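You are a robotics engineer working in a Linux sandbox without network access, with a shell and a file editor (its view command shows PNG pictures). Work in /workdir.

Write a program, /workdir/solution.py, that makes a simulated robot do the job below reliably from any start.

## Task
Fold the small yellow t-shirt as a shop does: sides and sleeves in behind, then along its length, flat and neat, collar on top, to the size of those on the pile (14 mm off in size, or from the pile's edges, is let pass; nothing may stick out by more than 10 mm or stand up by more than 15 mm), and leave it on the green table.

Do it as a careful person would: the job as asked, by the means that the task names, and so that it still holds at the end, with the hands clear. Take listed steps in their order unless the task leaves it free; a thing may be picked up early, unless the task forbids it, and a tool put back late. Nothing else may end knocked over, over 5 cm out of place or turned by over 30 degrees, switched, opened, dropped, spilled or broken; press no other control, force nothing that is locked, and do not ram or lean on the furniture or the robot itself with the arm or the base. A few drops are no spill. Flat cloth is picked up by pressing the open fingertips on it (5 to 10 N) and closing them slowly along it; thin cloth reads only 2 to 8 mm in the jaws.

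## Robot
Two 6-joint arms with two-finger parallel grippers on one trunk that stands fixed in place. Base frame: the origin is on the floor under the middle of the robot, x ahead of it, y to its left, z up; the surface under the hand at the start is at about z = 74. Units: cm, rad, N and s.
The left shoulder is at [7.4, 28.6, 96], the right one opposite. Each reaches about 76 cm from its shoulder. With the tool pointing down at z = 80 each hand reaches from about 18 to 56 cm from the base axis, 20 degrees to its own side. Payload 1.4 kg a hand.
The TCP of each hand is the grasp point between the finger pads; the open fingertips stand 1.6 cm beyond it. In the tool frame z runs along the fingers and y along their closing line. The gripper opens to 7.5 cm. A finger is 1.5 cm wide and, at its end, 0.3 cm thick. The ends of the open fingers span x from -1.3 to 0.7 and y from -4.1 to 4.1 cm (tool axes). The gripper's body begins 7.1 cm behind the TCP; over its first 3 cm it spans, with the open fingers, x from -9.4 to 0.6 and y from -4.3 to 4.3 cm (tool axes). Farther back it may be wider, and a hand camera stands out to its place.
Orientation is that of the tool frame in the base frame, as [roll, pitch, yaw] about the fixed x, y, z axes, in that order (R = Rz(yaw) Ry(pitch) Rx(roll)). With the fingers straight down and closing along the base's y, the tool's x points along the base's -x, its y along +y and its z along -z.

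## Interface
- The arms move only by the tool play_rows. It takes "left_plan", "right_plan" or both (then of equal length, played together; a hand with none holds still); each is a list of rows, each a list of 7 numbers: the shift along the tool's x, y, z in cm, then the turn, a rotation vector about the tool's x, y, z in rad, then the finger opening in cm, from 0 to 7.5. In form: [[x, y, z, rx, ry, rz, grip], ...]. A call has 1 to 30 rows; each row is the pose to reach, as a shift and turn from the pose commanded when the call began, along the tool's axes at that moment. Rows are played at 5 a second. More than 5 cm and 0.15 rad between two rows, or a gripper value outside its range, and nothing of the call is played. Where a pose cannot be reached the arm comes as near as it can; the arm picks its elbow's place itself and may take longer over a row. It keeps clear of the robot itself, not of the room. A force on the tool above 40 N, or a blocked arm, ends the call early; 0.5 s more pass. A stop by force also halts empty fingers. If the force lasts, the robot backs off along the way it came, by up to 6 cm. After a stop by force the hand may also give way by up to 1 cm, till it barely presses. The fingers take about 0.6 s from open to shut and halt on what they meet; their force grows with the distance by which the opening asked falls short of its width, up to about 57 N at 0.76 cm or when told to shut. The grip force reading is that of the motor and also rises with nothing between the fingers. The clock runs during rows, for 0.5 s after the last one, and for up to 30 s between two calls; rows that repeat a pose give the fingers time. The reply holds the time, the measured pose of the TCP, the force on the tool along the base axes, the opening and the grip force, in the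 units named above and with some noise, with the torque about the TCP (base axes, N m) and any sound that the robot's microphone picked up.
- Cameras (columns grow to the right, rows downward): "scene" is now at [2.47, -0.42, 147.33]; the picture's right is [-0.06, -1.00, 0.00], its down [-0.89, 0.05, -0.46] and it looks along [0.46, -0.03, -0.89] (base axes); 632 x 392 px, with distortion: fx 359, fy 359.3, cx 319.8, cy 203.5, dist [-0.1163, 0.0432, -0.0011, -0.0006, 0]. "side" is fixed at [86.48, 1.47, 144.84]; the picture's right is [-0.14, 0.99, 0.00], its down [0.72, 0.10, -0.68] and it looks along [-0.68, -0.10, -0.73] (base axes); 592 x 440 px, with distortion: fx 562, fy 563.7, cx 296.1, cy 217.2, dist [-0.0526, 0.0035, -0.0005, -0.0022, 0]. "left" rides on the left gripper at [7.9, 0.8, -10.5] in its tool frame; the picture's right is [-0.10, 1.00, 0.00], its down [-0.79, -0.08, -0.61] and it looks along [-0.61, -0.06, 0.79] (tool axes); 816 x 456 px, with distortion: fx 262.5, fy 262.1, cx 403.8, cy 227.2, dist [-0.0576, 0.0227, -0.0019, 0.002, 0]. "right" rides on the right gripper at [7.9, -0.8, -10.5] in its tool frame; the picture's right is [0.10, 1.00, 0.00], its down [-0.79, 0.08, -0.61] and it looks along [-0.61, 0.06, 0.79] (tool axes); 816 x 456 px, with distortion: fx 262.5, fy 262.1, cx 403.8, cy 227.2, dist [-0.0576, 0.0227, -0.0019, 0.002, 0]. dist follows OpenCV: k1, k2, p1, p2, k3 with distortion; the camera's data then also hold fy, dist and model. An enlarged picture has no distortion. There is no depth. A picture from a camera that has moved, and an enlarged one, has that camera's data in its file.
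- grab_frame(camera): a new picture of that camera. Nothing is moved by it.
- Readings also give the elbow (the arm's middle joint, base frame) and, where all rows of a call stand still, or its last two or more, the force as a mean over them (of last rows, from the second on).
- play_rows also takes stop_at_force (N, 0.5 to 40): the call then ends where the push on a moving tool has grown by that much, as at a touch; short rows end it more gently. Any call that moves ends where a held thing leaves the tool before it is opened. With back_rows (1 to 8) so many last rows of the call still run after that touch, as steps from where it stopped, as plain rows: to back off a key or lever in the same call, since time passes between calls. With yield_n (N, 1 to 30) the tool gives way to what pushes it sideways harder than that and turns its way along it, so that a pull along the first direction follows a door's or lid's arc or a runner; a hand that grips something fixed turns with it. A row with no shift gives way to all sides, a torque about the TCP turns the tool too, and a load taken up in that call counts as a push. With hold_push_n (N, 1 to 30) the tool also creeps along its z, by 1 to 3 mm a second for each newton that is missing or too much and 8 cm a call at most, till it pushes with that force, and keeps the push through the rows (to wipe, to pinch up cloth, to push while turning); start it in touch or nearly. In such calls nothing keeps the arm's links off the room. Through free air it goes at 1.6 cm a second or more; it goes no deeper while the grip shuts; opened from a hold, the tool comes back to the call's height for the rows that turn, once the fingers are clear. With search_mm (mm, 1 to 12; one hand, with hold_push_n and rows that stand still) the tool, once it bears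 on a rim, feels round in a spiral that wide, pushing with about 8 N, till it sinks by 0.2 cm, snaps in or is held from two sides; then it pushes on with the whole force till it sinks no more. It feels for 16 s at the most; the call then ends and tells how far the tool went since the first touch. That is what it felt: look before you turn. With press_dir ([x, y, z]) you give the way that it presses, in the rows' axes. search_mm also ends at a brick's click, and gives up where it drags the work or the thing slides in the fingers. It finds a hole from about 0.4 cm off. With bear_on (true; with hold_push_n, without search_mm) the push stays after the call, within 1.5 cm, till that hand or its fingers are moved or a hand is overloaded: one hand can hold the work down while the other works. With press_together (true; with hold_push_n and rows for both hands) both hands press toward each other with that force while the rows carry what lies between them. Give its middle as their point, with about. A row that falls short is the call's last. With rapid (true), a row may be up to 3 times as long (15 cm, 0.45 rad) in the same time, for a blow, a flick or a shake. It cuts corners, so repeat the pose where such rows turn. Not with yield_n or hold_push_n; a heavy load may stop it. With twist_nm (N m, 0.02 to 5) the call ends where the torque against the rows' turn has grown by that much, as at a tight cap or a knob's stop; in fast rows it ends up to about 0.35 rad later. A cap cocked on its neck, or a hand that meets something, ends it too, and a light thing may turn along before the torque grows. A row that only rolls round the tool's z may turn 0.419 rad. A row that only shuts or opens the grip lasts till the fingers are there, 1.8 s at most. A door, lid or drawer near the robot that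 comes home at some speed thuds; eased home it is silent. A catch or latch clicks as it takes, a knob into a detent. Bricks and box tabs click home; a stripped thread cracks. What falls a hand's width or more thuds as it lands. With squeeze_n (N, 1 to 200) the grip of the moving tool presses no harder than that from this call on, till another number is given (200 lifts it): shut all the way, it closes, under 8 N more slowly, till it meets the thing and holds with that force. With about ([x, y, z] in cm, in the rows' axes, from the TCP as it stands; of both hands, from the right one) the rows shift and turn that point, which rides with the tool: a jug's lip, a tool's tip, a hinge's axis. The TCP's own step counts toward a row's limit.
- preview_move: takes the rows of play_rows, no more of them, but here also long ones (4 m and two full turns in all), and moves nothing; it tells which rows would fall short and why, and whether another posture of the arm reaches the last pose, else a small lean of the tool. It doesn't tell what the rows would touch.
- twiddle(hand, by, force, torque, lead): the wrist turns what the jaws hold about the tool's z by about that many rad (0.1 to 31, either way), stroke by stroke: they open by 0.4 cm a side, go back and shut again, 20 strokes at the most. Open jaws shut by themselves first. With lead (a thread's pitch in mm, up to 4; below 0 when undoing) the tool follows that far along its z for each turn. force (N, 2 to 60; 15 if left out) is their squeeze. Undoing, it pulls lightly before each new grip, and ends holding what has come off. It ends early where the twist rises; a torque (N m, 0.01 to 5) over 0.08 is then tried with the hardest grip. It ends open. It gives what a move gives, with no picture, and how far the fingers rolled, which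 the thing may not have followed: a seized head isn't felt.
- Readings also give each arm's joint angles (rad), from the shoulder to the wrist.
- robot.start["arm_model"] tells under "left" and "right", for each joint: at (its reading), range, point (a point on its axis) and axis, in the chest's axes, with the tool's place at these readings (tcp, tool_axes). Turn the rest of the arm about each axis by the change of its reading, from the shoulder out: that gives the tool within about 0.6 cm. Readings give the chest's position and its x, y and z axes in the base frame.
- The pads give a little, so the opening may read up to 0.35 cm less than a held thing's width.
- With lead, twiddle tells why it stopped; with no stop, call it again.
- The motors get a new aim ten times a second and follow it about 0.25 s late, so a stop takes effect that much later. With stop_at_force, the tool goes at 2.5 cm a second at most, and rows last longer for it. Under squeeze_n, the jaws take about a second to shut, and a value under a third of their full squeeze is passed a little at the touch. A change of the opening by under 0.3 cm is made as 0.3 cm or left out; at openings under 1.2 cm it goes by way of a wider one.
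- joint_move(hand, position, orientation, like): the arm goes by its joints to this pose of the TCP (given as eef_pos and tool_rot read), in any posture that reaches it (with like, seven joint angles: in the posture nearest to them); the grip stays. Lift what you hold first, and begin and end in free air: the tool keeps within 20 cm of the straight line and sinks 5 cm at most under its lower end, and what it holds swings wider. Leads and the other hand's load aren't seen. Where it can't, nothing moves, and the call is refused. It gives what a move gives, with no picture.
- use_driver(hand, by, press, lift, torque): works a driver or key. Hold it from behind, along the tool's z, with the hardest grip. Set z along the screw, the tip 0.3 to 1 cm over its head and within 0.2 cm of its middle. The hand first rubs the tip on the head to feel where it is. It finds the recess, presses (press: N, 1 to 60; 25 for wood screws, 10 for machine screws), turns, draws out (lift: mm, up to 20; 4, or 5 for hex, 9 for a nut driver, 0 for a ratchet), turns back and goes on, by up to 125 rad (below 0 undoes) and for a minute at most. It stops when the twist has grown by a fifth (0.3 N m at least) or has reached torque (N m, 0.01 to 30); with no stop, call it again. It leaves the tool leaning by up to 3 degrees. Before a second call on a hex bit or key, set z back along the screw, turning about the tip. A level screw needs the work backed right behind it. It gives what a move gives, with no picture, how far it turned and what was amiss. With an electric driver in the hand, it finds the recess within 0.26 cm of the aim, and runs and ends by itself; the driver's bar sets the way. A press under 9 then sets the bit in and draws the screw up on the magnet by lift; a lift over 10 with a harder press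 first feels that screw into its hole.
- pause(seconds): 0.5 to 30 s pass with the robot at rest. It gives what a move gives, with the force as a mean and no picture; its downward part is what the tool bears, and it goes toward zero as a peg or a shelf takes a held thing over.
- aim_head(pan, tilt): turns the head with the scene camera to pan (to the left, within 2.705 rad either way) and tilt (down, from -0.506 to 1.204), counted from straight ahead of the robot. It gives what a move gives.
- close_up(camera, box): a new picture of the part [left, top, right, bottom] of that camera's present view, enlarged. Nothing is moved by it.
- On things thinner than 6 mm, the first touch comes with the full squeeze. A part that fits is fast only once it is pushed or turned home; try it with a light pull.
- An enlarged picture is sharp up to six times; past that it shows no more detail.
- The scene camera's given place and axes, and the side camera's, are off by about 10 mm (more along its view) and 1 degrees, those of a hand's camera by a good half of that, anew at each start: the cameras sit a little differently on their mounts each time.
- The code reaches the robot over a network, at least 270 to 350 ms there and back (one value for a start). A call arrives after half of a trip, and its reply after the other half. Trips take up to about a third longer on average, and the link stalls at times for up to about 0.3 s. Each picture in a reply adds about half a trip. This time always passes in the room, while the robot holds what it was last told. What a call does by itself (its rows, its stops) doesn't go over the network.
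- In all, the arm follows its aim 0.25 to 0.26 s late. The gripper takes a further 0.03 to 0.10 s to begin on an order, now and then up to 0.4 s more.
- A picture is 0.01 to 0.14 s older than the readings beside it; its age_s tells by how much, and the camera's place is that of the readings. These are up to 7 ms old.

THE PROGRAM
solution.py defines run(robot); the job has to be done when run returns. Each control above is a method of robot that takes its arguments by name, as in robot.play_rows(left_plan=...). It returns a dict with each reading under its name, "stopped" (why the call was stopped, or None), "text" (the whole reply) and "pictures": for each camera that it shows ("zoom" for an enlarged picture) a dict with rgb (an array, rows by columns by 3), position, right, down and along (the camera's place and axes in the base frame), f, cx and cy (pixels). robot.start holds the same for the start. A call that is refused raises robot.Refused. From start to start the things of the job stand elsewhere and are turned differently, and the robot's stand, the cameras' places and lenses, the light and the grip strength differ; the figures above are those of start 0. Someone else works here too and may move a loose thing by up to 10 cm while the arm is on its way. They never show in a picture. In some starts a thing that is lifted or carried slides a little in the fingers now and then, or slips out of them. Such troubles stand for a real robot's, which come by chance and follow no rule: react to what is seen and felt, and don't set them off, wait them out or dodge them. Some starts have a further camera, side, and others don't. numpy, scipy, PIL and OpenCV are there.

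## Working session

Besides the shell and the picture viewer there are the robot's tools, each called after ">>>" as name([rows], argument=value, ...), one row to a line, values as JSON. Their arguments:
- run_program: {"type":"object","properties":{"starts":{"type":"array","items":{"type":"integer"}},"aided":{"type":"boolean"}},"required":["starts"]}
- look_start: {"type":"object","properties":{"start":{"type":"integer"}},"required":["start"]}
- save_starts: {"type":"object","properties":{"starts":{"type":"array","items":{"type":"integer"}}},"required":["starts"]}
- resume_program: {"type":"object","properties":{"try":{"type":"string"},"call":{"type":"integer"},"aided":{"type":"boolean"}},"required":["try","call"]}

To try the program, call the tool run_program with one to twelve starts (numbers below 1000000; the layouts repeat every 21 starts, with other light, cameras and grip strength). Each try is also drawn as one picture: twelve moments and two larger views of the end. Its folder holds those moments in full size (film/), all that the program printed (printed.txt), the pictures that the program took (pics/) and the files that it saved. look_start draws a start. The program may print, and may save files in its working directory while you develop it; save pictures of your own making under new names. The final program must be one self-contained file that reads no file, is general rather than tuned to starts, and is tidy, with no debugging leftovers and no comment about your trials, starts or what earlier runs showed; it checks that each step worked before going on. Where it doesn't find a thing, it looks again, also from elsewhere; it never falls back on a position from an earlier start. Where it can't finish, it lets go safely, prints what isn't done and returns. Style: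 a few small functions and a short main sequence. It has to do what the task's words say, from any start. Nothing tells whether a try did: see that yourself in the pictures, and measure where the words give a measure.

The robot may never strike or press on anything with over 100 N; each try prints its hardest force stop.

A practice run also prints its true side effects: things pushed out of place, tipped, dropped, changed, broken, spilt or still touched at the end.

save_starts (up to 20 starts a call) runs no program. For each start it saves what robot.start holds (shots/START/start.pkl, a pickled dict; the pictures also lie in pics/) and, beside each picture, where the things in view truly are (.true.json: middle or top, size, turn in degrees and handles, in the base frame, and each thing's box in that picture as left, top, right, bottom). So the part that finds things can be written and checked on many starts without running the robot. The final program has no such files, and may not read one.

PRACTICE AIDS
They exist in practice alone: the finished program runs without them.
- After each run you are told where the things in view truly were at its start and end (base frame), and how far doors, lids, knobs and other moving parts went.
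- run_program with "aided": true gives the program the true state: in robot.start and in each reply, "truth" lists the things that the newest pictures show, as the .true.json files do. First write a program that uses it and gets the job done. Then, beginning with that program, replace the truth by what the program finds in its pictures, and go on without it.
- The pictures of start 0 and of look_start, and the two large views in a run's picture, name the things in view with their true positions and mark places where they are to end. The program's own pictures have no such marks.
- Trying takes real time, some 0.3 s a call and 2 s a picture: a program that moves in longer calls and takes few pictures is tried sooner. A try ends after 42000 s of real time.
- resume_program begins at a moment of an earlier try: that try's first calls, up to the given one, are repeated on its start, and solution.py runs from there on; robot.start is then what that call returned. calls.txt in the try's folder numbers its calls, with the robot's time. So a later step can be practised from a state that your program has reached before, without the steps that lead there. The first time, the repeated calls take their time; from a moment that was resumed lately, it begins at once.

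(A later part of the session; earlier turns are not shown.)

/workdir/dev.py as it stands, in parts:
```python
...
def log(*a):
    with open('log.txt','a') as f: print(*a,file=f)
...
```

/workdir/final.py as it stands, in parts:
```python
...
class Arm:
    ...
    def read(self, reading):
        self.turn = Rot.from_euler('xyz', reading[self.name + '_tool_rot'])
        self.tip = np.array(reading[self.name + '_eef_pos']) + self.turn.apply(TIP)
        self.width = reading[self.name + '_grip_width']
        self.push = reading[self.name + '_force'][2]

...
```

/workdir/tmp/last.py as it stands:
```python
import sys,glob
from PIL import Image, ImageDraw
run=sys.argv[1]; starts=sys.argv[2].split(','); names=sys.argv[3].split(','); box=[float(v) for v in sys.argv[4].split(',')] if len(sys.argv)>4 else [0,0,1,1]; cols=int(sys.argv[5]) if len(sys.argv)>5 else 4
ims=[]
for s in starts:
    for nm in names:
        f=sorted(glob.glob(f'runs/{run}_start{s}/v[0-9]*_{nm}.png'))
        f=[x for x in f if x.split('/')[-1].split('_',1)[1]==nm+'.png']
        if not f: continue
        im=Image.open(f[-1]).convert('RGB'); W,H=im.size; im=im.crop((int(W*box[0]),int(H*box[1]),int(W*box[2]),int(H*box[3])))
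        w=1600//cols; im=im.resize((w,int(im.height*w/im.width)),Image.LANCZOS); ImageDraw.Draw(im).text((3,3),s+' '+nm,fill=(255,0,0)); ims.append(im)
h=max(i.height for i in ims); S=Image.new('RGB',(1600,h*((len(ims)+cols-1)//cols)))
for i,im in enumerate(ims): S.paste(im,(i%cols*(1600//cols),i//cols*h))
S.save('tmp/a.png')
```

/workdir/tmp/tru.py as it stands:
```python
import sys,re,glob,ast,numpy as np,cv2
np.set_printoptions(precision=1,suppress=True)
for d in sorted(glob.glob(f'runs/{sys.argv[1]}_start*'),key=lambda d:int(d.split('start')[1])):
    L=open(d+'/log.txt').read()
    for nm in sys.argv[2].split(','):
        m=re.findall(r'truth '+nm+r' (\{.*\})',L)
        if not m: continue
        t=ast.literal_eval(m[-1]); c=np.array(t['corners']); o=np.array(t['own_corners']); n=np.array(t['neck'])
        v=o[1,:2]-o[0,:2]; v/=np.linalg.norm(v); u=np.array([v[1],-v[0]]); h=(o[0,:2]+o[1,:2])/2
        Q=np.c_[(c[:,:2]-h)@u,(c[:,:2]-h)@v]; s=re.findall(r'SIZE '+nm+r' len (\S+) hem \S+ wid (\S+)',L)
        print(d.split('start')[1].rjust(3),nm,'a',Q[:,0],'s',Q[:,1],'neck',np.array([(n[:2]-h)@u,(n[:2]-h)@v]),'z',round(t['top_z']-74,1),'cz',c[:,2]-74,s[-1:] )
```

>>> run_program(starts=[1,0,5,3,15,7,6,13,19,17,10,11], aided=true)

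```text
start 1: the program ran to its end; ended at 220 s after 151 calls; force stops 0; side effects: none; picture: runs/019_start1/film.png
truly, at the start (base frame, cm): green table top [59.0, -30.0, 74.0], turned -90.0 degrees; small yellow t-shirt middle [46.5, -22.3, 74.2], its own corners (two of the hem, then the upper outer ends) [[30.6, -38.5, 74.2], [26.4, -11.9, 74.5], [51.8, -0.3, 74.3], [58.4, -41.6, 74.3]], the middle of its top edge [62.3, -19.8, 74.2], 100% lying open
truly, at the end (base frame, cm): green table top [59.0, -30.0, 74.0], turned -90.0 degrees; small yellow t-shirt middle [42.5, -1.3, 75.1], its own corners (two of the hem, then the upper outer ends) [[31.2, -5.1, 74.7], [33.0, 5.3, 74.9], [44.6, -3.3, 74.5], [42.2, 2.2, 75.6]], the middle of its top edge [35.6, -1.7, 74.9], 31% lying open; folded teal t-shirt middle [48.2, -60.0, 77.0], turned -94.0 degrees; folded white t-shirt middle [49.0, -61.3, 75.0], turned -96.0 degrees
Folded to 18.2 x 16.4 cm.

start 0: the program ran to its end; ended at 456 s after 292 calls; force stops 0; side effects: none; picture: runs/019_start0/film.png
truly, at the start (base frame, cm): green table top [64.0, -30.0, 74.0], turned -90.0 degrees; small yellow t-shirt middle [52.1, -21.9, 74.2], its own corners (two of the hem, then the upper outer ends) [[35.4, -37.2, 74.2], [32.5, -10.4, 74.5], [58.6, -0.2, 74.3], [63.0, -41.7, 74.3]], the middle of its top edge [68.1, -20.2, 74.2], 100% lying open; folded teal t-shirt middle [41.4, -57.4, 77.0], turned -83.0 degrees; folded white t-shirt middle [42.6, -57.6, 75.0], turned -85.0 degrees
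truly, at the end (base frame, cm): green table top [64.0, -30.0, 74.0], turned -90.0 degrees; small yellow t-shirt middle [48.1, 1.4, 75.3], its own corners (two of the hem, then the upper outer ends) [[37.5, -2.4, 74.7], [39.2, 8.4, 75.0], [51.8, 0.3, 74.5], [48.4, 3.6, 74.9]], the middle of its top edge [41.4, 1.4, 75.2], 31% lying open; folded teal t-shirt middle [41.4, -57.4, 77.0], turned -83.0 degrees; folded white t-shirt middle [42.6, -57.6, 75.0], turned -85.0 degrees
Looking again: the fingers caught no cloth.
Looking again: the fingers caught no cloth.
Folded to 17.5 x 17.2 cm.

start 5: the program ran to its end; ended at 214 s after 140 calls; force stops 0; side effects: none; picture: runs/019_start5/film.png
truly, at the start (base frame, cm): green table top [69.0, -30.0, 74.0], turned -90.0 degrees; small yellow t-shirt middle [57.2, -22.2, 74.2], its own corners (two of the hem, then the upper outer ends) [[40.0, -37.0, 74.2], [38.0, -10.1, 74.5], [64.3, -0.7, 74.3], [67.5, -42.4, 74.3]], the middle of its top edge [73.2, -21.0, 74.2], 100% lying open
truly, at the end (base frame, cm): green table top [69.0, -30.0, 74.0], turned -90.0 degrees; small yellow t-shirt middle [47.7, -1.9, 75.3], its own corners (two of the hem, then the upper outer ends) [[38.4, -5.5, 74.7], [39.1, 3.8, 74.6], [49.5, -2.8, 74.5], [48.0, 0.3, 75.4]], the middle of its top edge [39.8, -3.0, 75.4], 29% lying open; folded teal t-shirt middle [49.2, -58.6, 77.0], turned -105.0 degrees; folded white t-shirt middle [49.7, -60.4, 75.0], turned -107.0 degrees
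Folded to 16.7 x 16.9 cm.

start 3: the program ran to its end; ended at 243 s after 156 calls; force stops 0; side effects: none; picture: runs/019_start3/film.png
truly, at the start (base frame, cm): green table top [64.0, -20.0, 74.0], turned -90.0 degrees; small yellow t-shirt middle [52.7, -7.8, 74.2], its own corners (two of the hem, then the upper outer ends) [[33.0, -19.0, 74.2], [36.2, 7.7, 74.5], [63.9, 11.9, 74.3], [58.9, -29.7, 74.3]], the middle of its top edge [68.6, -9.8, 74.2], 100% lying open
truly, at the end (base frame, cm): green table top [64.0, -20.0, 74.0], turned -90.0 degrees; small yellow t-shirt middle [43.5, -0.5, 75.1], its own corners (two of the hem, then the upper outer ends) [[34.2, -7.0, 74.7], [34.2, 7.0, 75.5], [45.7, 2.3, 74.5], [41.5, 1.7, 75.7]], the middle of its top edge [35.7, -0.5, 74.6], 32% lying open; folded teal t-shirt middle [50.2, -47.1, 77.0], turned -120.0 degrees; folded white t-shirt middle [50.5, -48.2, 75.0], turned -123.0 degrees
Not done: the shirt is folded, but to 17.3 x 18.7 cm, not to the size of the pile.

start 15: the program ran to its end; ended at 205 s after 138 calls; force stops 0; side effects: none; picture: runs/019_start15/film.png
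truly, at the start (base frame, cm): green table top [59.0, -20.0, 74.0], turned -90.0 degrees; small yellow t-shirt middle [45.2, -10.2, 74.2], its own corners (two of the hem, then the upper outer ends) [[28.9, -25.9, 74.2], [25.4, 0.8, 74.5], [51.1, 11.7, 74.3], [56.6, -29.7, 74.3]], the middle of its top edge [61.1, -8.1, 74.2], 100% lying open; folded teal t-shirt middle [38.4, -41.5, 77.0], turned -92.0 degrees; folded white t-shirt middle [39.2, -42.6, 75.0], turned -94.0 degrees
truly, at the end (base frame, cm): green table top [59.0, -20.0, 74.0], turned -90.0 degrees; small yellow t-shirt middle [45.9, -1.0, 75.2], its own corners (two of the hem, then the upper outer ends) [[35.5, -5.2, 74.7], [37.5, 5.3, 74.6], [48.5, -3.1, 74.5], [45.1, 2.2, 75.3]], the middle of its top edge [38.4, -0.9, 75.1], 29% lying open; folded teal t-shirt middle [38.4, -41.5, 77.0], turned -92.0 degrees; folded white t-shirt middle [39.2, -42.6, 75.0], turned -94.0 degrees
Folded to 17.2 x 16.4 cm.

start 7: the program ran to its end; ended at 220 s after 143 calls; force stops 0; side effects: none; picture: runs/019_start7/film.png
truly, at the start (base frame, cm): green table top [64.0, -20.0, 74.0], turned -90.0 degrees; small yellow t-shirt middle [51.5, -11.9, 74.2], its own corners (two of the hem, then the upper outer ends) [[33.7, -25.9, 74.2], [32.8, 1.0, 74.5], [59.6, 9.3, 74.3], [60.9, -32.5, 74.3]], the middle of its top edge [67.5, -11.4, 74.2], 100% lying open
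truly, at the end (base frame, cm): green table top [64.0, -20.0, 74.0], turned -90.0 degrees; small yellow t-shirt middle [44.2, 1.0, 75.3], its own corners (two of the hem, then the upper outer ends) [[34.3, -3.6, 74.7], [35.5, 6.4, 75.1], [44.3, 2.4, 74.5], [42.7, 3.5, 75.7]], the middle of its top edge [36.9, 0.8, 74.6], 29% lying open; folded teal t-shirt middle [46.0, -50.9, 77.0], turned -116.0 degrees; folded white t-shirt middle [46.3, -52.2, 75.0], turned -118.0 degrees
Folded to 17.0 x 16.8 cm.

start 6: the program ran to its end; ended at 233 s after 150 calls; force stops 0; side effects: none; picture: runs/019_start6/film.png
truly, at the start (base frame, cm): green table top [69.0, -30.0, 74.0], turned -90.0 degrees; small yellow t-shirt middle [57.9, -21.1, 74.2], its own corners (two of the hem, then the upper outer ends) [[43.3, -38.4, 74.2], [37.2, -12.2, 74.5], [61.7, 1.2, 74.3], [71.3, -39.5, 74.3]], the middle of its top edge [73.6, -17.4, 74.2], 100% lying open; folded teal t-shirt middle [48.0, -54.6, 77.0], turned -101.0 degrees; folded white t-shirt middle [48.6, -56.3, 75.0], turned -104.0 degrees
truly, at the end (base frame, cm): green table top [69.0, -30.0, 74.0], turned -90.0 degrees; small yellow t-shirt middle [47.1, -1.5, 75.2], its own corners (two of the hem, then the upper outer ends) [[37.6, -7.0, 75.6], [37.2, 1.4, 74.6], [49.9, -3.7, 74.5], [46.1, 2.7, 75.4]], the middle of its top edge [39.6, -1.6, 74.6], 30% lying open; folded teal t-shirt middle [48.0, -54.6, 77.0], turned -101.0 degrees; folded white t-shirt middle [48.6, -56.3, 75.0], turned -104.0 degrees
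Folded to 17.5 x 16.5 cm.

start 13: the program ran to its end; ended at 231 s after 147 calls; force stops 0; side effects: none; picture: runs/019_start13/film.png
truly, at the start (base frame, cm): green table top [64.0, -20.0, 74.0], turned -90.0 degrees; small yellow t-shirt middle [54.9, -9.4, 74.2], its own corners (two of the hem, then the upper outer ends) [[35.6, -21.4, 74.2], [37.8, 5.4, 74.5], [65.2, 10.7, 74.3], [62.0, -31.0, 74.3]], the middle of its top edge [70.9, -10.7, 74.2], 100% lying open
truly, at the end (base frame, cm): green table top [64.0, -20.0, 74.0], turned -90.0 degrees; small yellow t-shirt middle [45.3, 0.0, 75.2], its own corners (two of the hem, then the upper outer ends) [[35.3, -5.2, 74.7], [36.2, 4.9, 74.9], [45.6, -0.4, 74.5], [43.6, 3.1, 75.7]], the middle of its top edge [37.8, 0.4, 74.6], 29% lying open; folded teal t-shirt middle [55.6, -51.1, 77.0], turned -79.0 degrees
Folded to 17.3 x 16.6 cm.

start 19: the program ran to its end; ended at 242 s after 163 calls; force stops 0; side effects: none; picture: runs/019_start19/film.png
truly, at the start (base frame, cm): green table top [59.0, -20.0, 74.0], turned -90.0 degrees; small yellow t-shirt middle [46.1, -10.9, 74.2], its own corners (two of the hem, then the upper outer ends) [[27.8, -24.3, 74.2], [27.9, 2.6, 74.5], [54.9, 10.0, 74.3], [54.8, -31.8, 74.3]], the middle of its top edge [62.1, -11.0, 74.2], 100% lying open; folded teal t-shirt middle [45.8, -46.3, 77.0], turned -70.0 degrees; folded white t-shirt middle [46.9, -46.2, 75.0], turned -73.0 degrees
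truly, at the end (base frame, cm): green table top [59.0, -20.0, 74.0], turned -90.0 degrees; small yellow t-shirt middle [45.0, 1.8, 75.1], its own corners (two of the hem, then the upper outer ends) [[33.5, -3.4, 74.7], [34.6, 8.3, 74.8], [46.2, 1.8, 74.5], [44.5, 5.1, 75.3]], the middle of its top edge [39.0, 0.3, 74.6], 33% lying open; folded teal t-shirt middle [45.8, -46.3, 77.0], turned -70.0 degrees; folded white t-shirt middle [46.9, -46.2, 75.0], turned -73.0 degrees
Folded to 18.5 x 17.4 cm.

start 17: the program ran to its end; ended at 236 s after 155 calls; force stops 0; side effects: none; picture: runs/019_start17/film.png
truly, at the start (base frame, cm): green table top [64.0, -20.0, 74.0], turned -90.0 degrees; small yellow t-shirt middle [56.2, -8.6, 74.2], its own corners (two of the hem, then the upper outer ends) [[37.4, -21.3, 74.2], [38.6, 5.6, 74.5], [65.8, 11.9, 74.3], [64.0, -29.9, 74.3]], the middle of its top edge [72.2, -9.3, 74.2], 100% lying open; folded teal t-shirt middle [42.1, -50.4, 77.0], turned -87.0 degrees
truly, at the end (base frame, cm): green table top [64.0, -20.0, 74.0], turned -90.0 degrees; small yellow t-shirt middle [45.0, -0.5, 75.1], its own corners (two of the hem, then the upper outer ends) [[34.5, -4.8, 74.7], [36.7, 8.1, 75.3], [46.5, -1.3, 74.5], [43.9, 2.6, 75.6]], the middle of its top edge [37.7, -0.9, 74.6], 32% lying open; folded teal t-shirt middle [42.1, -50.4, 77.0], turned -87.0 degrees; folded white t-shirt middle [43.1, -51.1, 75.0], turned -90.0 degrees
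Not done: the shirt is folded, but to 17.4 x 18.7 cm, not to the size of the pile.

start 10: the program ran to its end; ended at 219 s after 144 calls; force stops 0; side effects: none; picture: runs/019_start10/film.png
truly, at the start (base frame, cm): green table top [69.0, -25.0, 74.0], turned -90.0 degrees; small yellow t-shirt middle [60.0, -14.9, 74.2], its own corners (two of the hem, then the upper outer ends) [[41.0, -27.3, 74.2], [42.6, -0.4, 74.5], [70.0, 5.4, 74.3], [67.4, -36.3, 74.3]], the middle of its top edge [76.0, -15.9, 74.2], 100% lying open; folded teal t-shirt middle [51.1, -51.1, 77.0], turned -101.0 degrees; folded white t-shirt middle [51.8, -52.8, 75.0], turned -104.0 degrees
truly, at the end (base frame, cm): green table top [69.0, -25.0, 74.0], turned -90.0 degrees; small yellow t-shirt middle [46.1, 0.4, 75.1], its own corners (two of the hem, then the upper outer ends) [[36.7, -1.6, 75.1], [36.3, 5.2, 75.1], [46.6, -1.6, 74.5], [45.1, 3.1, 74.9]], the middle of its top edge [38.7, 0.8, 74.6], 31% lying open; folded teal t-shirt middle [51.1, -51.1, 77.0], turned -101.0 degrees; folded white t-shirt middle [51.8, -52.8, 75.0], turned -104.0 degrees
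Folded to 17.5 x 16.5 cm.

start 11: the program ran to its end; ended at 216 s after 139 calls; force stops 0; side effects: none; picture: runs/019_start11/film.png
truly, at the start (base frame, cm): green table top [69.0, -30.0, 74.0], turned -90.0 degrees; small yellow t-shirt middle [55.9, -21.4, 74.2], its own corners (two of the hem, then the upper outer ends) [[40.6, -38.1, 74.2], [35.5, -11.7, 74.5], [60.6, 0.8, 74.3], [68.5, -40.3, 74.3]], the middle of its top edge [71.7, -18.4, 74.2], 100% lying open; folded teal t-shirt middle [47.9, -51.8, 77.0], turned -85.0 degrees; folded white t-shirt middle [49.1, -52.3, 75.0], turned -87.0 degrees
truly, at the end (base frame, cm): green table top [69.0, -30.0, 74.0], turned -90.0 degrees; small yellow t-shirt middle [45.9, -2.1, 75.2], its own corners (two of the hem, then the upper outer ends) [[35.8, -4.5, 75.4], [37.3, 1.5, 75.4], [47.4, -0.6, 74.5], [46.1, 0.2, 75.7]], the middle of its top edge [38.2, -1.2, 74.6], 29% lying open; folded teal t-shirt middle [47.9, -51.8, 77.0], turned -85.0 degrees; folded white t-shirt middle [49.1, -52.3, 75.0], turned -87.0 degrees
Folded to 17.0 x 16.4 cm.
```

```bash
cd /workdir
python3 tmp/tru.py 019 E,P; for s in 1 0 5 3 15 7 6 13 19 17 10 11; do echo $s $(grep -E "^VAR|PATTED" runs/019_start$s/log.txt | tr -d '\n' | tr -s ' '); done; python3 tmp/last.py 019 1,0,5,3,15,7,6,13,19,17,10,11 P 0.05,0.05,0.95,0.95 4
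```

```text
  0 E a [-0.2 -0.3 17.1 15.9] s [ 8.6 -7.5 -7.3  8.1] neck [ 3.9 -1. ] z 4.7 cz [1.1 1.1 1.8 1.4] [('17.6', '16.5')]
  0 P a [-0.2 -0.2 17.2 16.2] s [ 8.7 -8.  -7.1  8.1] neck [ 3.3 -1.1] z 3.7 cz [1.1 0.8 1.7 1.1] [('17.5', '17.2')]
  1 E a [-0.1 -0.2 18.  17.5] s [ 8.5 -7.3 -7.1  8.3] neck [ 3.9 -0.9] z 3.7 cz [0.4 1.2 1.7 0.9] [('18.2', '16.1')]
  1 P a [-0.1 -0.  18.2 17.4] s [ 8.5 -7.4 -6.9  8.3] neck [ 3.8 -1.2] z 2.9 cz [0.4 1.1 1.6 1.2] [('18.2', '16.4')]
  3 E a [16.9  0.2 -0.  16.4] s [ 7.   9.1 -9.2 -8.2] neck [ 1.7 -0.3] z 4.0 cz [0.8 0.4 1.  1.6] [('17.4', '18.5')]
  3 P a [16.9  0.3 -0.1 16.5] s [ 7.   9.1 -9.3 -8.3] neck [ 1.5 -0.5] z 3.5 cz [1.  0.4 0.7 1.5] [('17.3', '18.7')]
  5 E a [15.1 -0.5 -0.  17. ] s [ 7.7  7.4 -8.1 -7.4] neck [ 1.8 -2. ] z 4.1 cz [3.1 0.8 1.2 0.8] [('17.0', '16.6')]
  5 P a [15.  -0.5 -0.  17. ] s [ 7.4  7.4 -8.1 -7.5] neck [ 1.2 -2.1] z 3.7 cz [3.  0.8 1.2 0.6] [('16.7', '16.8')]
  6 E a [16.6 -0.6  0.3 17. ] s [ 8.8  7.6 -8.2 -5.9] neck [2.4 1.1] z 3.9 cz [1.5 0.2 1.1 2. ] [('17.4', '16.4')]
  6 P a [16.9 -0.4  0.2 17.1] s [ 8.5  7.6 -8.2 -6. ] neck [2.3 1.1] z 3.3 cz [1.4 0.2 1.1 1.7] [('17.5', '16.5')]
  7 E a [-0.2  0.1 16.6 16.6] s [ 8.6 -7.1 -6.5  8.9] neck [ 2.  -0.3] z 4.1 cz [0.2 1.1 2.4 1.1] [('17.1', '16.6')]
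  7 P a [-0.2 -0.  16.6 16.6] s [ 8.6 -7.2 -6.6  8.8] neck [ 2.1 -0.4] z 3.8 cz [0.2 1.1 2.3 1.1] [('17.0', '16.8')]
 10 E a [17.1  0.4 -1.  15.3] s [  5.    7.3  -8.8 -10.1] neck [ 2.6 -0.7] z 4.2 cz [0.3 0.9 0.5 2.4] [('17.4', '16.1')]
 10 P a [ 0.3 -0.9 15.6 17.5] s [  7.4  -9.  -10.    5.2] neck [ 2.1 -1.1] z 3.3 cz [0.7 0.5 2.2 1.3] [('17.5', '16.5')]
 11 E a [-0.7  0.4 16.8 15.7] s [ 8.7 -6.9 -5.8  9.4] neck [1.6 0.7] z 4.3 cz [0.2 0.2 0.8 2. ] [('17.2', '16.4')]
 11 P a [-0.7  0.6 17.  15.9] s [ 8.8 -7.  -5.5  9.6] neck [1.5 0.7] z 3.4 cz [0.2 1.2 1.7 1.5] [('17.0', '16.4')]
 13 E a [-0.2 -0.  16.5 16.7] s [ 8.9 -7.2 -6.3  9.1] neck [2.2 1.1] z 3.8 cz [0.2 1.1 2.3 0.5] [('17.2', '16.4')]
 13 P a [-0.1  0.  16.7 16.8] s [ 8.8 -7.5 -6.5  9. ] neck [2.  0.7] z 3.3 cz [0.2 1.  0.9 0.5] [('17.3', '16.6')]
 15 E a [-0.6 -0.1 16.7 16.3] s [ 8.  -7.3 -6.   8.5] neck [ 2.  -0.5] z 4.0 cz [0.4 0.8 0.7 0.7] [('17.1', '16.3')]
 15 P a [-0.6 -0.  16.9 16.5] s [ 8.1 -7.4 -5.9  8.6] neck [ 2.  -0.6] z 3.3 cz [0.3 0.7 0.4 0.5] [('17.2', '16.4')]
 17 E a [ 0.1 -0.1 16.6 16.9] s [ 9.5 -8.3 -8.1  7.1] neck [ 2.8 -1.8] z 4.0 cz [0.8 1.2 1.9 1.2] [('17.5', '18.2')]
 17 P a [ 0.  -0.2 17.  16.7] s [ 9.5 -8.5 -8.   7.3] neck [ 2.5 -2.2] z 3.4 cz [0.7 1.1 1.7 1. ] [('17.4', '18.7')]
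 19 E a [-0.   0.3 19.  17.5] s [ 8.4 -8.2 -6.5  8.8] neck [ 5.3 -1.5] z 3.8 cz [1.2 0.9 1.4 0.6] [('18.5', '17.1')]
 19 P a [-0.   0.2 19.  17.7] s [ 8.5 -8.3 -6.6  8.6] neck [ 5.1 -1.7] z 2.9 cz [1.1 0.8 1.1 0.6] [('18.5', '17.4')]
1 VAR {'spread': 0.3, 'gap': 1.3, 'pats': (4.5, 10, 15.3)} PATTED 4.5 3.1 PATTED 10 3.1 PATTED 15.3 2.9
0 VAR {'spread': 0.7, 'gap': 1.3, 'pats': (4.5, 10, 15.3)} PATTED 4.5 4.7 PATTED 10 4.3 PATTED 15.3 3.7
5 VAR {'spread': 0.3, 'gap': 1.3, 'pats': (15.3, 10, 4.5)} PATTED 15.3 4.1 PATTED 10 4.1 PATTED 4.5 3.7
3 VAR {'spread': 0.7, 'gap': 1.3, 'pats': (15.3, 10, 4.5)} PATTED 15.3 3.6 PATTED 10 3.5 PATTED 4.5 3.5
15 VAR {'spread': 0.3, 'gap': 1.3, 'pats': (4.5, 10, 15.3)} PATTED 4.5 4.0 PATTED 10 3.7 PATTED 15.3 3.3
7 VAR {'spread': 0.7, 'gap': 1.3, 'pats': (4.5, 10, 15.3)} PATTED 4.5 4.1 PATTED 10 4.1 PATTED 15.3 3.8
6 VAR {'spread': 0.3, 'gap': 1.9, 'pats': (15.3, 10, 4.5)} PATTED 15.3 3.8 PATTED 10 3.8 PATTED 4.5 3.3
13 VAR {'spread': 0.7, 'gap': 1.9, 'pats': (15.3, 10, 4.5)} PATTED 15.3 3.5 PATTED 10 3.4 PATTED 4.5 3.3
19 VAR {'spread': 0.3, 'gap': 1.9, 'pats': (4.5, 10, 15.3)} PATTED 4.5 3.8 PATTED 10 3.6 PATTED 15.3 2.9
17 VAR {'spread': 0.7, 'gap': 1.9, 'pats': (4.5, 10, 15.3)} PATTED 4.5 4.0 PATTED 10 4.0 PATTED 15.3 3.4
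10 VAR {'spread': 0.3, 'gap': 1.9, 'pats': (15.3, 10, 4.5)} PATTED 15.3 3.5 PATTED 10 3.3 PATTED 4.5 3.3
11 VAR {'spread': 0.7, 'gap': 1.9, 'pats': (15.3, 10, 4.5)} PATTED 15.3 3.9 PATTED 10 3.5 PATTED 4.5 3.4
```

View /workdir/tmp/a.png

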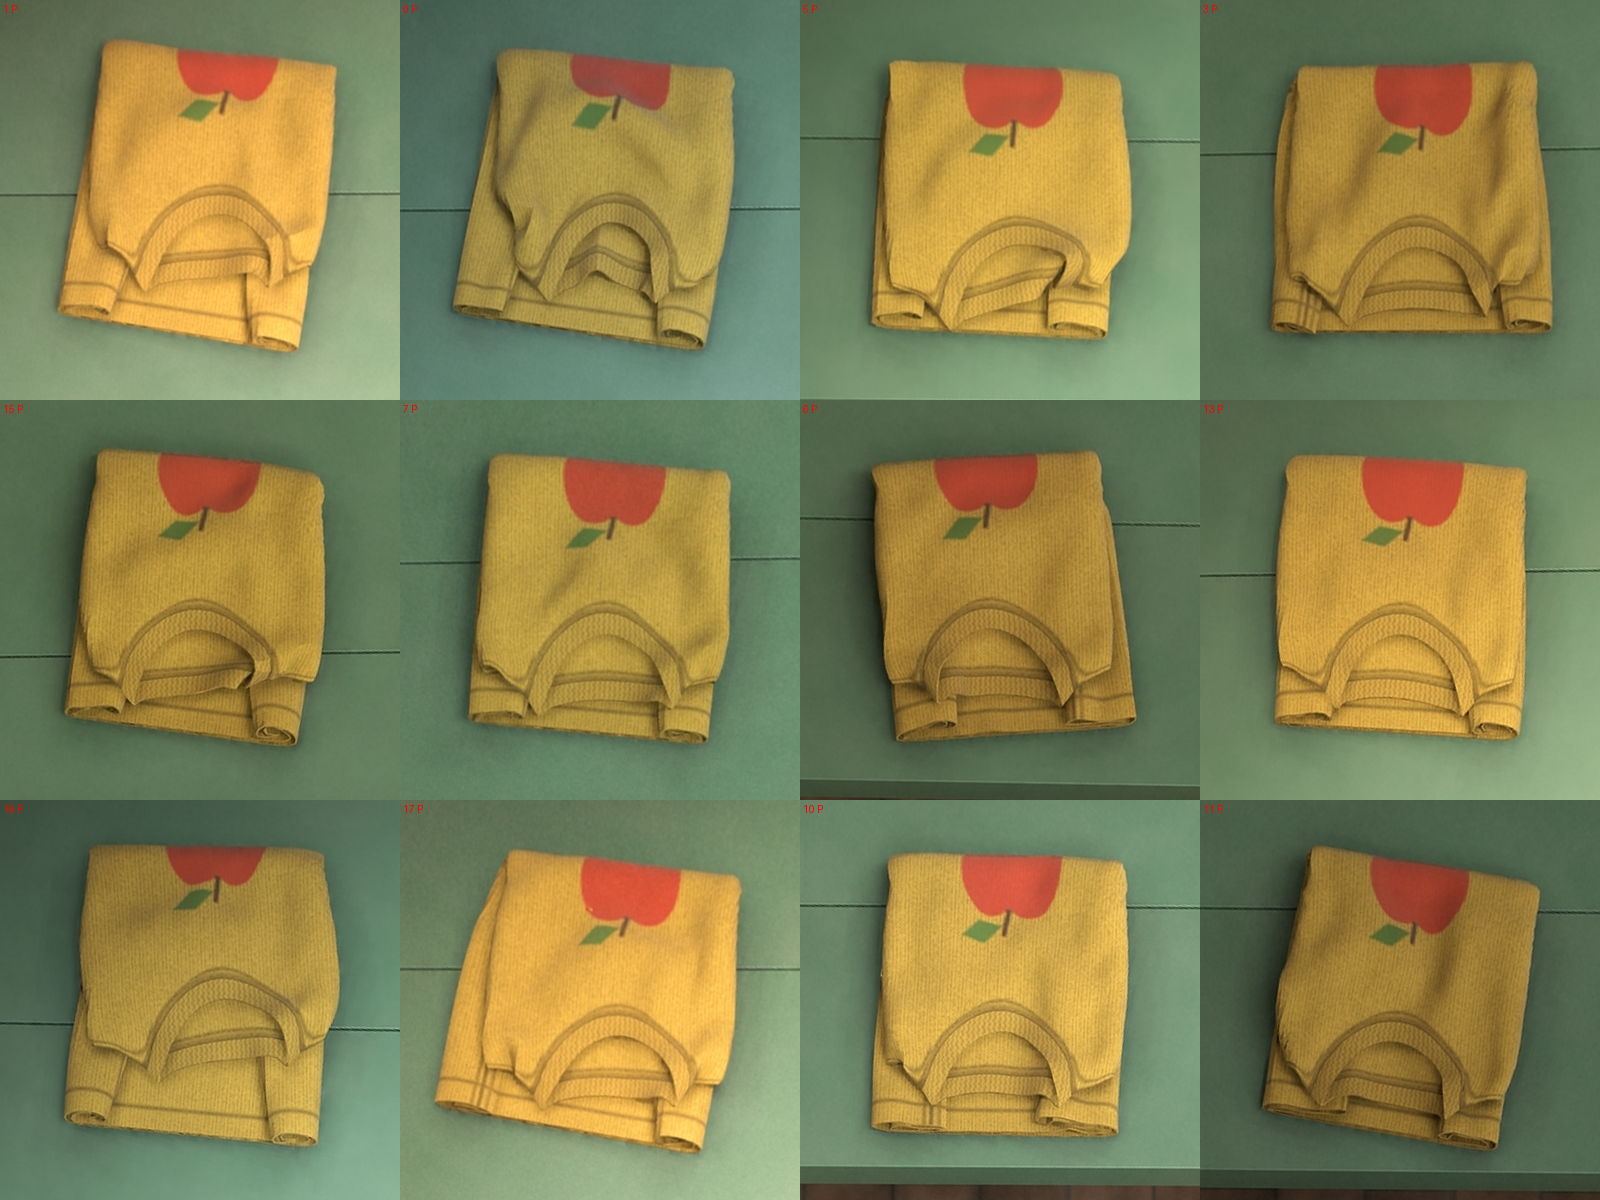

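```bash
cd /workdir; cat > tmp/hem.py <<'E'
import sys,re,glob,ast,numpy as np
np.set_printoptions(precision=1,suppress=True)
for d in sorted(glob.glob(f'runs/{sys.argv[1]}_start*'),key=lambda d:int(d.split('start')[1])):
    L=open(d+'/log.txt').read(); out=[]
    for nm,t in re.findall(r'truth (\w+) (\{.*\})',L):
        if nm[0] in 'FH' or nm in('lay2','lay3','lay4','E0','E1','E'): continue
        o=np.array(ast.literal_eval(t)['own_corners']); out.append(f'{nm} {np.linalg.norm(o[0,:2]-o[1,:2]):.1f}')
    print(d.split('start')[1].rjust(3),' '.join(out))
E
python3 tmp/hem.py 019; python3 tmp/last.py 019 3,17,0,19 H0,S0,S1,dra1,lay1,held 0,0,1,1 6; for s in 3 17; do grep -E "AT |prof|HELD |HEM" runs/019_start$s/log.txt | cut -c1-90; done
```

```text
  0 S0 10.7 S1 10.7 S2 10.7 S3 10.8 S4 10.8 S5 10.7 S6 10.6 S7 10.7 dra1 10.7 lay1 10.7 held 10.8 P 10.9
  1 S0 10.7 S1 10.4 dra1 10.4 lay1 10.4 held 10.5 P 10.6
  3 S0 13.4 S1 13.4 dra1 12.8 lay1 13.7 held 14.0 P 14.0
  5 S0 10.5 S1 9.4 dra1 9.3 lay1 9.3 held 9.2 P 9.3
  6 S0 10.6 S1 8.0 S2 6.7 dra1 7.4 lay1 7.8 held 8.1 P 8.4
  7 S0 11.0 S1 10.3 dra1 10.0 lay1 10.0 held 10.1 P 10.1
 10 S0 11.2 S1 6.4 dra1 5.6 lay1 6.1 held 6.5 P 6.8
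 11 S0 8.5 S1 5.6 dra1 6.2 lay1 6.4 held 6.3 P 6.2
 13 S0 11.6 S1 10.4 dra1 10.1 lay1 10.1 held 10.1 P 10.1
 15 S0 10.7 S1 10.6 dra1 10.5 lay1 10.6 held 10.6 P 10.7
 17 S0 13.2 S1 12.7 S2 12.6 dra1 11.6 lay1 12.4 held 12.9 P 13.1
 19 S0 11.7 S1 11.6 S2 11.8 dra1 11.7 lay1 11.8 held 11.8 P 11.8
   AT F0 [36.14 -5.74 -0.1 ] pile -38.2
   AT F1 [ 32.87 -10.73  -0.01] pile -38.2
   prof [9.8 9.5 9.2 8.8 8.5 8.1 7.9 7.5]
   HELD 0.27 2.55 z 4.6 line 9.88
   prof [8.3 8.3 8.2 8.1 7.9 7.7 7.6 7.5]
   HELD 1.29 2.01 z 4.5 line 8.36
   prof [7.5 7.4 7.5 7.5 7.5 7.4 7.5 7.5]
   HELD 1.74 1.82 z 4.5 line 7.47
   AT H0 [ 33.04 -11.26  -0.02] pile -38.2
   prof [7.4 7.4 7.4 7.4 7.3 7.2 7.3 7.3]
   AT H1 [ 32.13 -25.87   0.07] pile -38.3
   prof [6.  6.6 7.2 7.6 7.8 7.7 7.6 7.5]
   prof [ 8.9  0.  13.1 11.4  9.7  8.8  8.6  7.7]
   HELD 0.21 2.53 z 5.4 line 8.93
   prof [ 8.9  0.  12.8 11.1  9.5  8.7  8.5  7.9]
   HELD 0.87 2.39 z 5.1 line 8.93
   prof [ 9.  13.4 12.1 10.7  9.2  8.5  8.5  8. ]
   HELD 1.54 2.26 z 5.1 line 9.08
   prof [ 9.  12.1 11.1  9.9  8.8  8.2  8.4  8.1]
   HELD 2.48 2.05 z 5.1 line 8.84
   prof [ 8.7 11.2 10.4  9.5  8.4  8.1  8.3  8.1]
   HELD 3.09 1.96 z 5.2 line 8.53
   prof [ 8.3 10.8 10.1  9.1  8.   7.8  8.2  8.1]
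   HELD 3.57 1.8 z 5.1 line 8.17
   AT S0 [ 33.25 -24.57   0.12] pile -38.3
   prof [7.5 7.8 8.  8.1 7.9 7.8 7.7 7.5]
   prof [10.3  9.8  9.2  8.5  7.5  8.1  8.4  8.4]
   AT S1 [26.82 -2.26  0.05] pile -38.3
   prof [10.6  9.9  8.7  7.3  7.5  7.6  7.9  8.1]
   prof [3.5 7.2 7.5 7.7 7.8 7.9 7.9 7.6]
   HEM [36.38  0.76 -0.  ] short -1.4 [-2.39 -0.74] [-2.55 -0.46]
   AT E0 [36.19  1.18 -0.03] pile -38.3
   AT E1 [35.65  0.99 -0.04] pile -38.3
   AT F0 [38.56 -4.93 -0.04] pile -39.5
   AT F1 [ 31.52 -12.07  -0.02] pile -39.4
   prof [9.5 9.3 8.9 8.5 8.3 7.9 7.7 7.4]
   HELD 0.34 2.48 z 4.6 line 9.58
   prof [8.  7.9 7.9 7.8 7.7 7.5 7.5 7.4]
   HELD 1.39 2.07 z 4.4 line 8.04
   prof [7.5 7.4 7.4 7.4 7.4 7.3 7.4 7.4]
   HELD 1.74 1.93 z 4.6 line 7.52
   AT H0 [ 31.7  -12.67  -0.05] pile -39.5
   prof [7.2 7.1 7.2 7.2 7.2 7.2 7.3 7.3]
   AT H1 [ 31.06 -28.7    0.13] pile -39.5
   prof [4.1 4.7 5.5 6.2 6.6 6.9 7.1 7.3]
   prof [ 8.9  0.  13.3 11.8  9.7  8.6  8.9  8.4]
   HELD 0.44 2.64 z 5.4 line 8.56
   prof [ 8.9  0.  13.2 11.3  9.4  8.4  8.8  8.4]
   HELD 0.93 2.34 z 5.2 line 8.5
   prof [ 8.9  0.  12.8 11.   9.1  8.3  8.7  8.5]
   HELD 1.47 2.18 z 5.3 line 8.57
   prof [ 8.8 13.5 12.  10.5  8.8  8.1  8.6  8.4]
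   HELD 1.87 1.89 z 5.2 line 8.37
   prof [ 8.9 13.1 11.8 10.3  8.4  8.   8.5  8.5]
   HELD 2.27 1.75 z 5.2 line 8.4
   prof [ 8.8 12.7 11.5  9.8  8.2  7.8  8.4  8.4]
   HELD 2.75 1.66 z 5.3 line 8.33
   AT S0 [ 32.16 -24.61  -0.01] pile -39.5
   prof [7.5 7.8 8.  8.  7.8 7.4 7.  6.5]
   prof [9.5 9.  8.2 7.2 6.7 8.1 8.9 8.9]
   AT S1 [28.16 -4.73  0.19] pile -39.5
   prof [7.6 7.7 7.8 7.7 7.6 7.6 7.8 8. ]
   prof [9.4 9.1 8.6 8.  7.5 7.8 7.9 7.8]
   AT S2 [27.62 -1.63  0.12] pile -39.5
   prof [7.7 7.7 7.8 7.7 7.6 7.5 7.8 7.9]
   prof [9.3 9.  8.4 7.9 7.5 7.7 7.9 7.8]
   HEM [36.53  3.8  -0.13] short -1.5 [-2.67  0.15] [-1.76  0.69]
   AT E0 [36.11  4.56 -0.16] pile -39.5
   AT E1 [36.04  4.44 -0.17] pile -39.5
```

View /workdir/tmp/a.png

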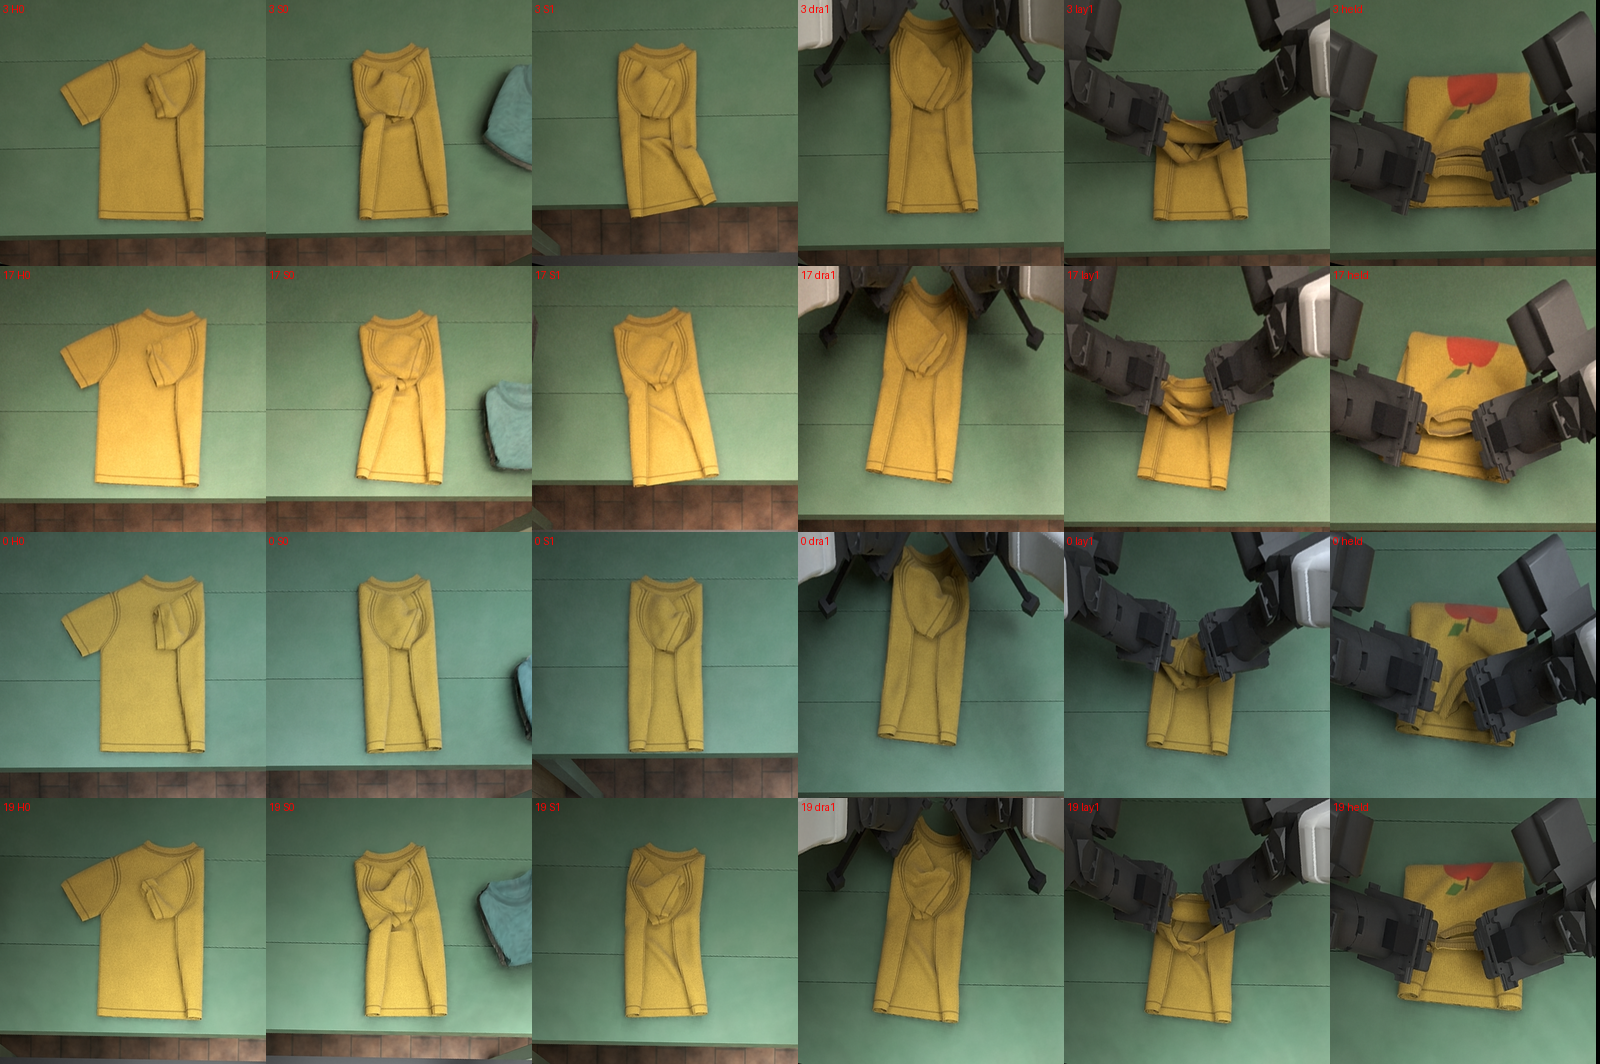

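```bash
cd /workdir; python3 tmp/last.py 019 1,0,5,3,15,7,6,13,19,17,10,11 H1,S1 0.15,0.1,0.85,0.9 8; for s in 1 0 5 3 15 7 6 13 19 17 10 11; do echo $s $(awk '/AT H0/{f=1} f' runs/019_start$s/log.txt | grep -E "SLIDE|AT H1|AT S1|\] slide" | head -11 | sed -E 's/\[[0-9]+s[^]]*\] slide r tip \[[^]]*\]//; s/pile.*//; s/w [0-9.]+//' | tr -s ' ' | tr -d '\n' | cut -c1-400); done
```

```text
1 SLIDE [ 29.05 -21.12 -0.02] to [ 27.7 -27.98 -0. ] by [17. 1.8] tilt 0.1 F [0.9, 3.4, 11.1] F [1.0, 3.2, 10.3] F [-0.5, -0.6, -0.3] AT H1 [ 28.5 -29.55 0.09] SLIDE [ 29.11 -27.43 0.03] to [27. -0.13 0.01] by [17.2 0. ] tilt 0.1 F [-1.5, -4.1, 5.4] F [4.0, -0.6, 7.4] F [0.6, 0.8, -0.7] AT S1 [28.36 -2.38 0.08]
0 SLIDE [ 30.18 -20.74 -0.02] to [ 29.12 -28.03 0. ] by [17. 1.8] tilt 0.1 F [0.9, 3.5, 11.2] F [3.4, 2.6, 9.1] F [1.1, 0.3, -1.0] AT H1 [ 29.65 -28.66 0.04] SLIDE [ 29.98 -28.33 0.06] to [27. 0.08 -0. ] by [17. 0.] tilt 0.15 F [-1.8, -3.9, 5.0] F [5.3, 1.5, 6.9] F [-1.7, -0.7, -1.1] AT S1 [27.25 0.72 0. ] SLIDE [31.31 3.71 -0.11] to [27.04 1.11 -0.07] by [15. 0.] tilt 0.2
5 SLIDE [ 34.06 -22.79 0.01] to [ 32.82 -28.02 0. ] by [17.4 1.8] tilt 0.1 F [1.6, 1.6, 7.8] F [2.3, 2.7, 8.2] F [-0.4, -0.6, -1.5] AT H1 [ 33.28 -27.9 0.02] SLIDE [ 33.68 -27.68 0.06] to [27. 0.07 -0. ] by [17. 0.] tilt 0.3 F [2.5, 0.9, 4.7] F [3.3, 1.4, 6.2] F [-0.1, 0.8, -0.7] AT S1 [27.5 -0.23 -0.01]
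3 SLIDE [ 33.04 -11.26 -0.02] to [ 32.34 -26.27 0. ] by [17.2 1.8] tilt 0.1 F [0.6, 3.8, 9.4] F [2.3, 2.7, 9.2] F [0.8, 0.2, -0.9] AT H1 [ 32.13 -25.87 0.07] SLIDE [ 33.25 -24.57 0.12] to [27. -0. 0.] by [16.6 0. ] tilt 0.25 F [2.4, 1.3, 7.9] F [2.6, 2.3, 7.9] F [-0.3, 0.6, -0.3] AT S1 [26.82 -2.26 0.05]
15 SLIDE [24.49 -8.21 -0.02] to [ 24.04 -22.65 0. ] by [17.2 1.8] tilt 0.1 F [2.3, 2.1, 8.0] F [2.5, 3.1, 9.5] F [1.5, 0.2, -0.1] AT H1 [ 24.69 -22.65 0.05] SLIDE [ 24.99 -22.42 0.06] to [27. 0.08 -0. ] by [16.9 0. ] tilt 0.1 F [-0.2, -3.2, 5.3] F [4.7, -0.8, 7.5] F [3.0, 1.4, -0.1] AT S1 [28.13 -0.71 -0.04]
7 SLIDE [ 32.58 -16.17 -0.02] to [ 31.8 -27.92 -0. ] by [17.2 1.8] tilt 0.1 F [2.4, 3.8, 9.7] F [2.0, 2.3, 8.4] F [1.7, -0.4, -0.8] AT H1 [ 32.38 -30.1 0.12] SLIDE [ 33.07 -27.36 0.05] to [27. -0.11 0.01] by [17.1 0. ] tilt 0.25 F [3.3, 1.3, 6.0] F [1.8, 0.9, 5.2] F [-1.6, -1.2, -0.4] AT S1 [26.19 -0.14 0.01]
6 SLIDE [ 34.65 -21.72 0.02] to [ 33.44 -28.04 0. ] by [17.6 1.8] tilt 0.1 F [2.8, 2.4, 7.2] F [3.7, 3.3, 7.8] F [3.4, 0.1, -0.4] AT H1 [ 33.61 -28. 0.02] SLIDE [ 34.25 -27.32 0.02] to [27. -0.07 0. ] by [17.2 0. ] tilt 0.3 F [4.1, 0.7, 6.8] F [4.0, 1.7, 5.4] F [-3.7, -1.6, -1.2] AT S1 [26.93 3.32 -0.17] SLIDE [26.93 3.32 -0.17] to [27.17 2.28 -0.15] by [15. 0.] tilt 0.25
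13 SLIDE [ 32.15 -15.46 0.01] to [ 31.44 -28.09 0.01] by [17.4 1.8] tilt 0.1 F [1.4, 2.5, 9.1] F [2.3, 2.6, 9.1] F [-1.8, 0.3, -1.2] AT H1 [ 32.11 -30.43 0.14] SLIDE [ 32.71 -27.5 0.05] to [27. -0.15 0.01] by [17.1 0. ] tilt 0.25 F [4.2, 1.1, 6.0] F [3.8, 1.5, 5.3] F [-0.4, -1.1, 0.0] AT S1 [25.72 -1.8 0.07]
19 SLIDE [26.77 -9.47 -0.04] to [ 25.79 -25.03 0.01] by [17. 1.8] tilt 0.1 F [0.6, 3.2, 10.5] F [2.3, 2.8, 10.1] F [0.1, 0.1, -0.6] AT H1 [ 25.82 -27.09 0.16] SLIDE [ 25.82 -27.09 0.16] to [ 26.3 -27.87 0.16] by [18. 1.8] tilt 0.1 F [-2.6, 1.0, 10.1] F [-3.3, 1.8, 10.6] F [-0.3, -0.1, -0.4] SLIDE [ 26.25 -24.67 0.12] to [27. 0.06 -0. ] by [16.6 0. ] tilt 0.1 F [-2.6, -1.8, 3.2]
17 SLIDE [ 31.7 -12.67 -0.05] to [ 31.01 -27.36 -0.01] by [17. 1.8] tilt 0.1 F [2.3, 2.7, 9.5] F [2.3, 3.0, 9.5] F [-0.1, -0.6, -1.5] AT H1 [ 31.06 -28.7 0.13] SLIDE [ 32.16 -24.61 -0.01] to [27. 0.14 -0.01] by [17.3 0. ] tilt 0.2 F [3.9, 0.4, 5.9] F [3.2, 1.1, 5.0] F [-0.7, -0.3, -1.7] AT S1 [28.16 -4.73 0.19] SLIDE [28.16 -4.73 0.19] to [27.18 -2.3 0.15] by [15. 0.] tilt 0.15
10 SLIDE [ 37.88 -18.03 -0.03] to [ 37.41 -27.89 -0.01] by [17. 1.8] tilt 0.2 F [0.8, 3.2, 10.3] F [3.4, 1.8, 8.9] F [-0.3, -0.4, -0.6] AT H1 [ 38.23 -29.52 0.08] SLIDE [ 39.12 -27.15 0.03] to [27. -0.11 0.01] by [17.2 0. ] tilt 0.45 F [4.0, 1.5, 6.4] F [3.1, 1.2, 6.1] F [-0.1, -0.5, -0.4] AT S1 [27.14 0.57 -0.01]
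11 SLIDE [ 35.88 -18.16 -0.02] to [ 34.44 -27.89 -0.01] by [17.2 1.8] tilt 0.1 F [2.7, 3.2, 8.3] F [3.0, 2.3, 8.2] F [1.4, 1.3, -1.7] AT H1 [ 34.84 -28.8 0.06] SLIDE [ 35.32 -28.26 0.07] to [27. -0.1 0.01] by [17. 0.] tilt 0.35 F [3.6, 1.0, 5.8] F [3.7, 0.5, 4.9] F [-0.3, -0.9, -0.2] AT S1 [27.07 1.59 -0.08]
```

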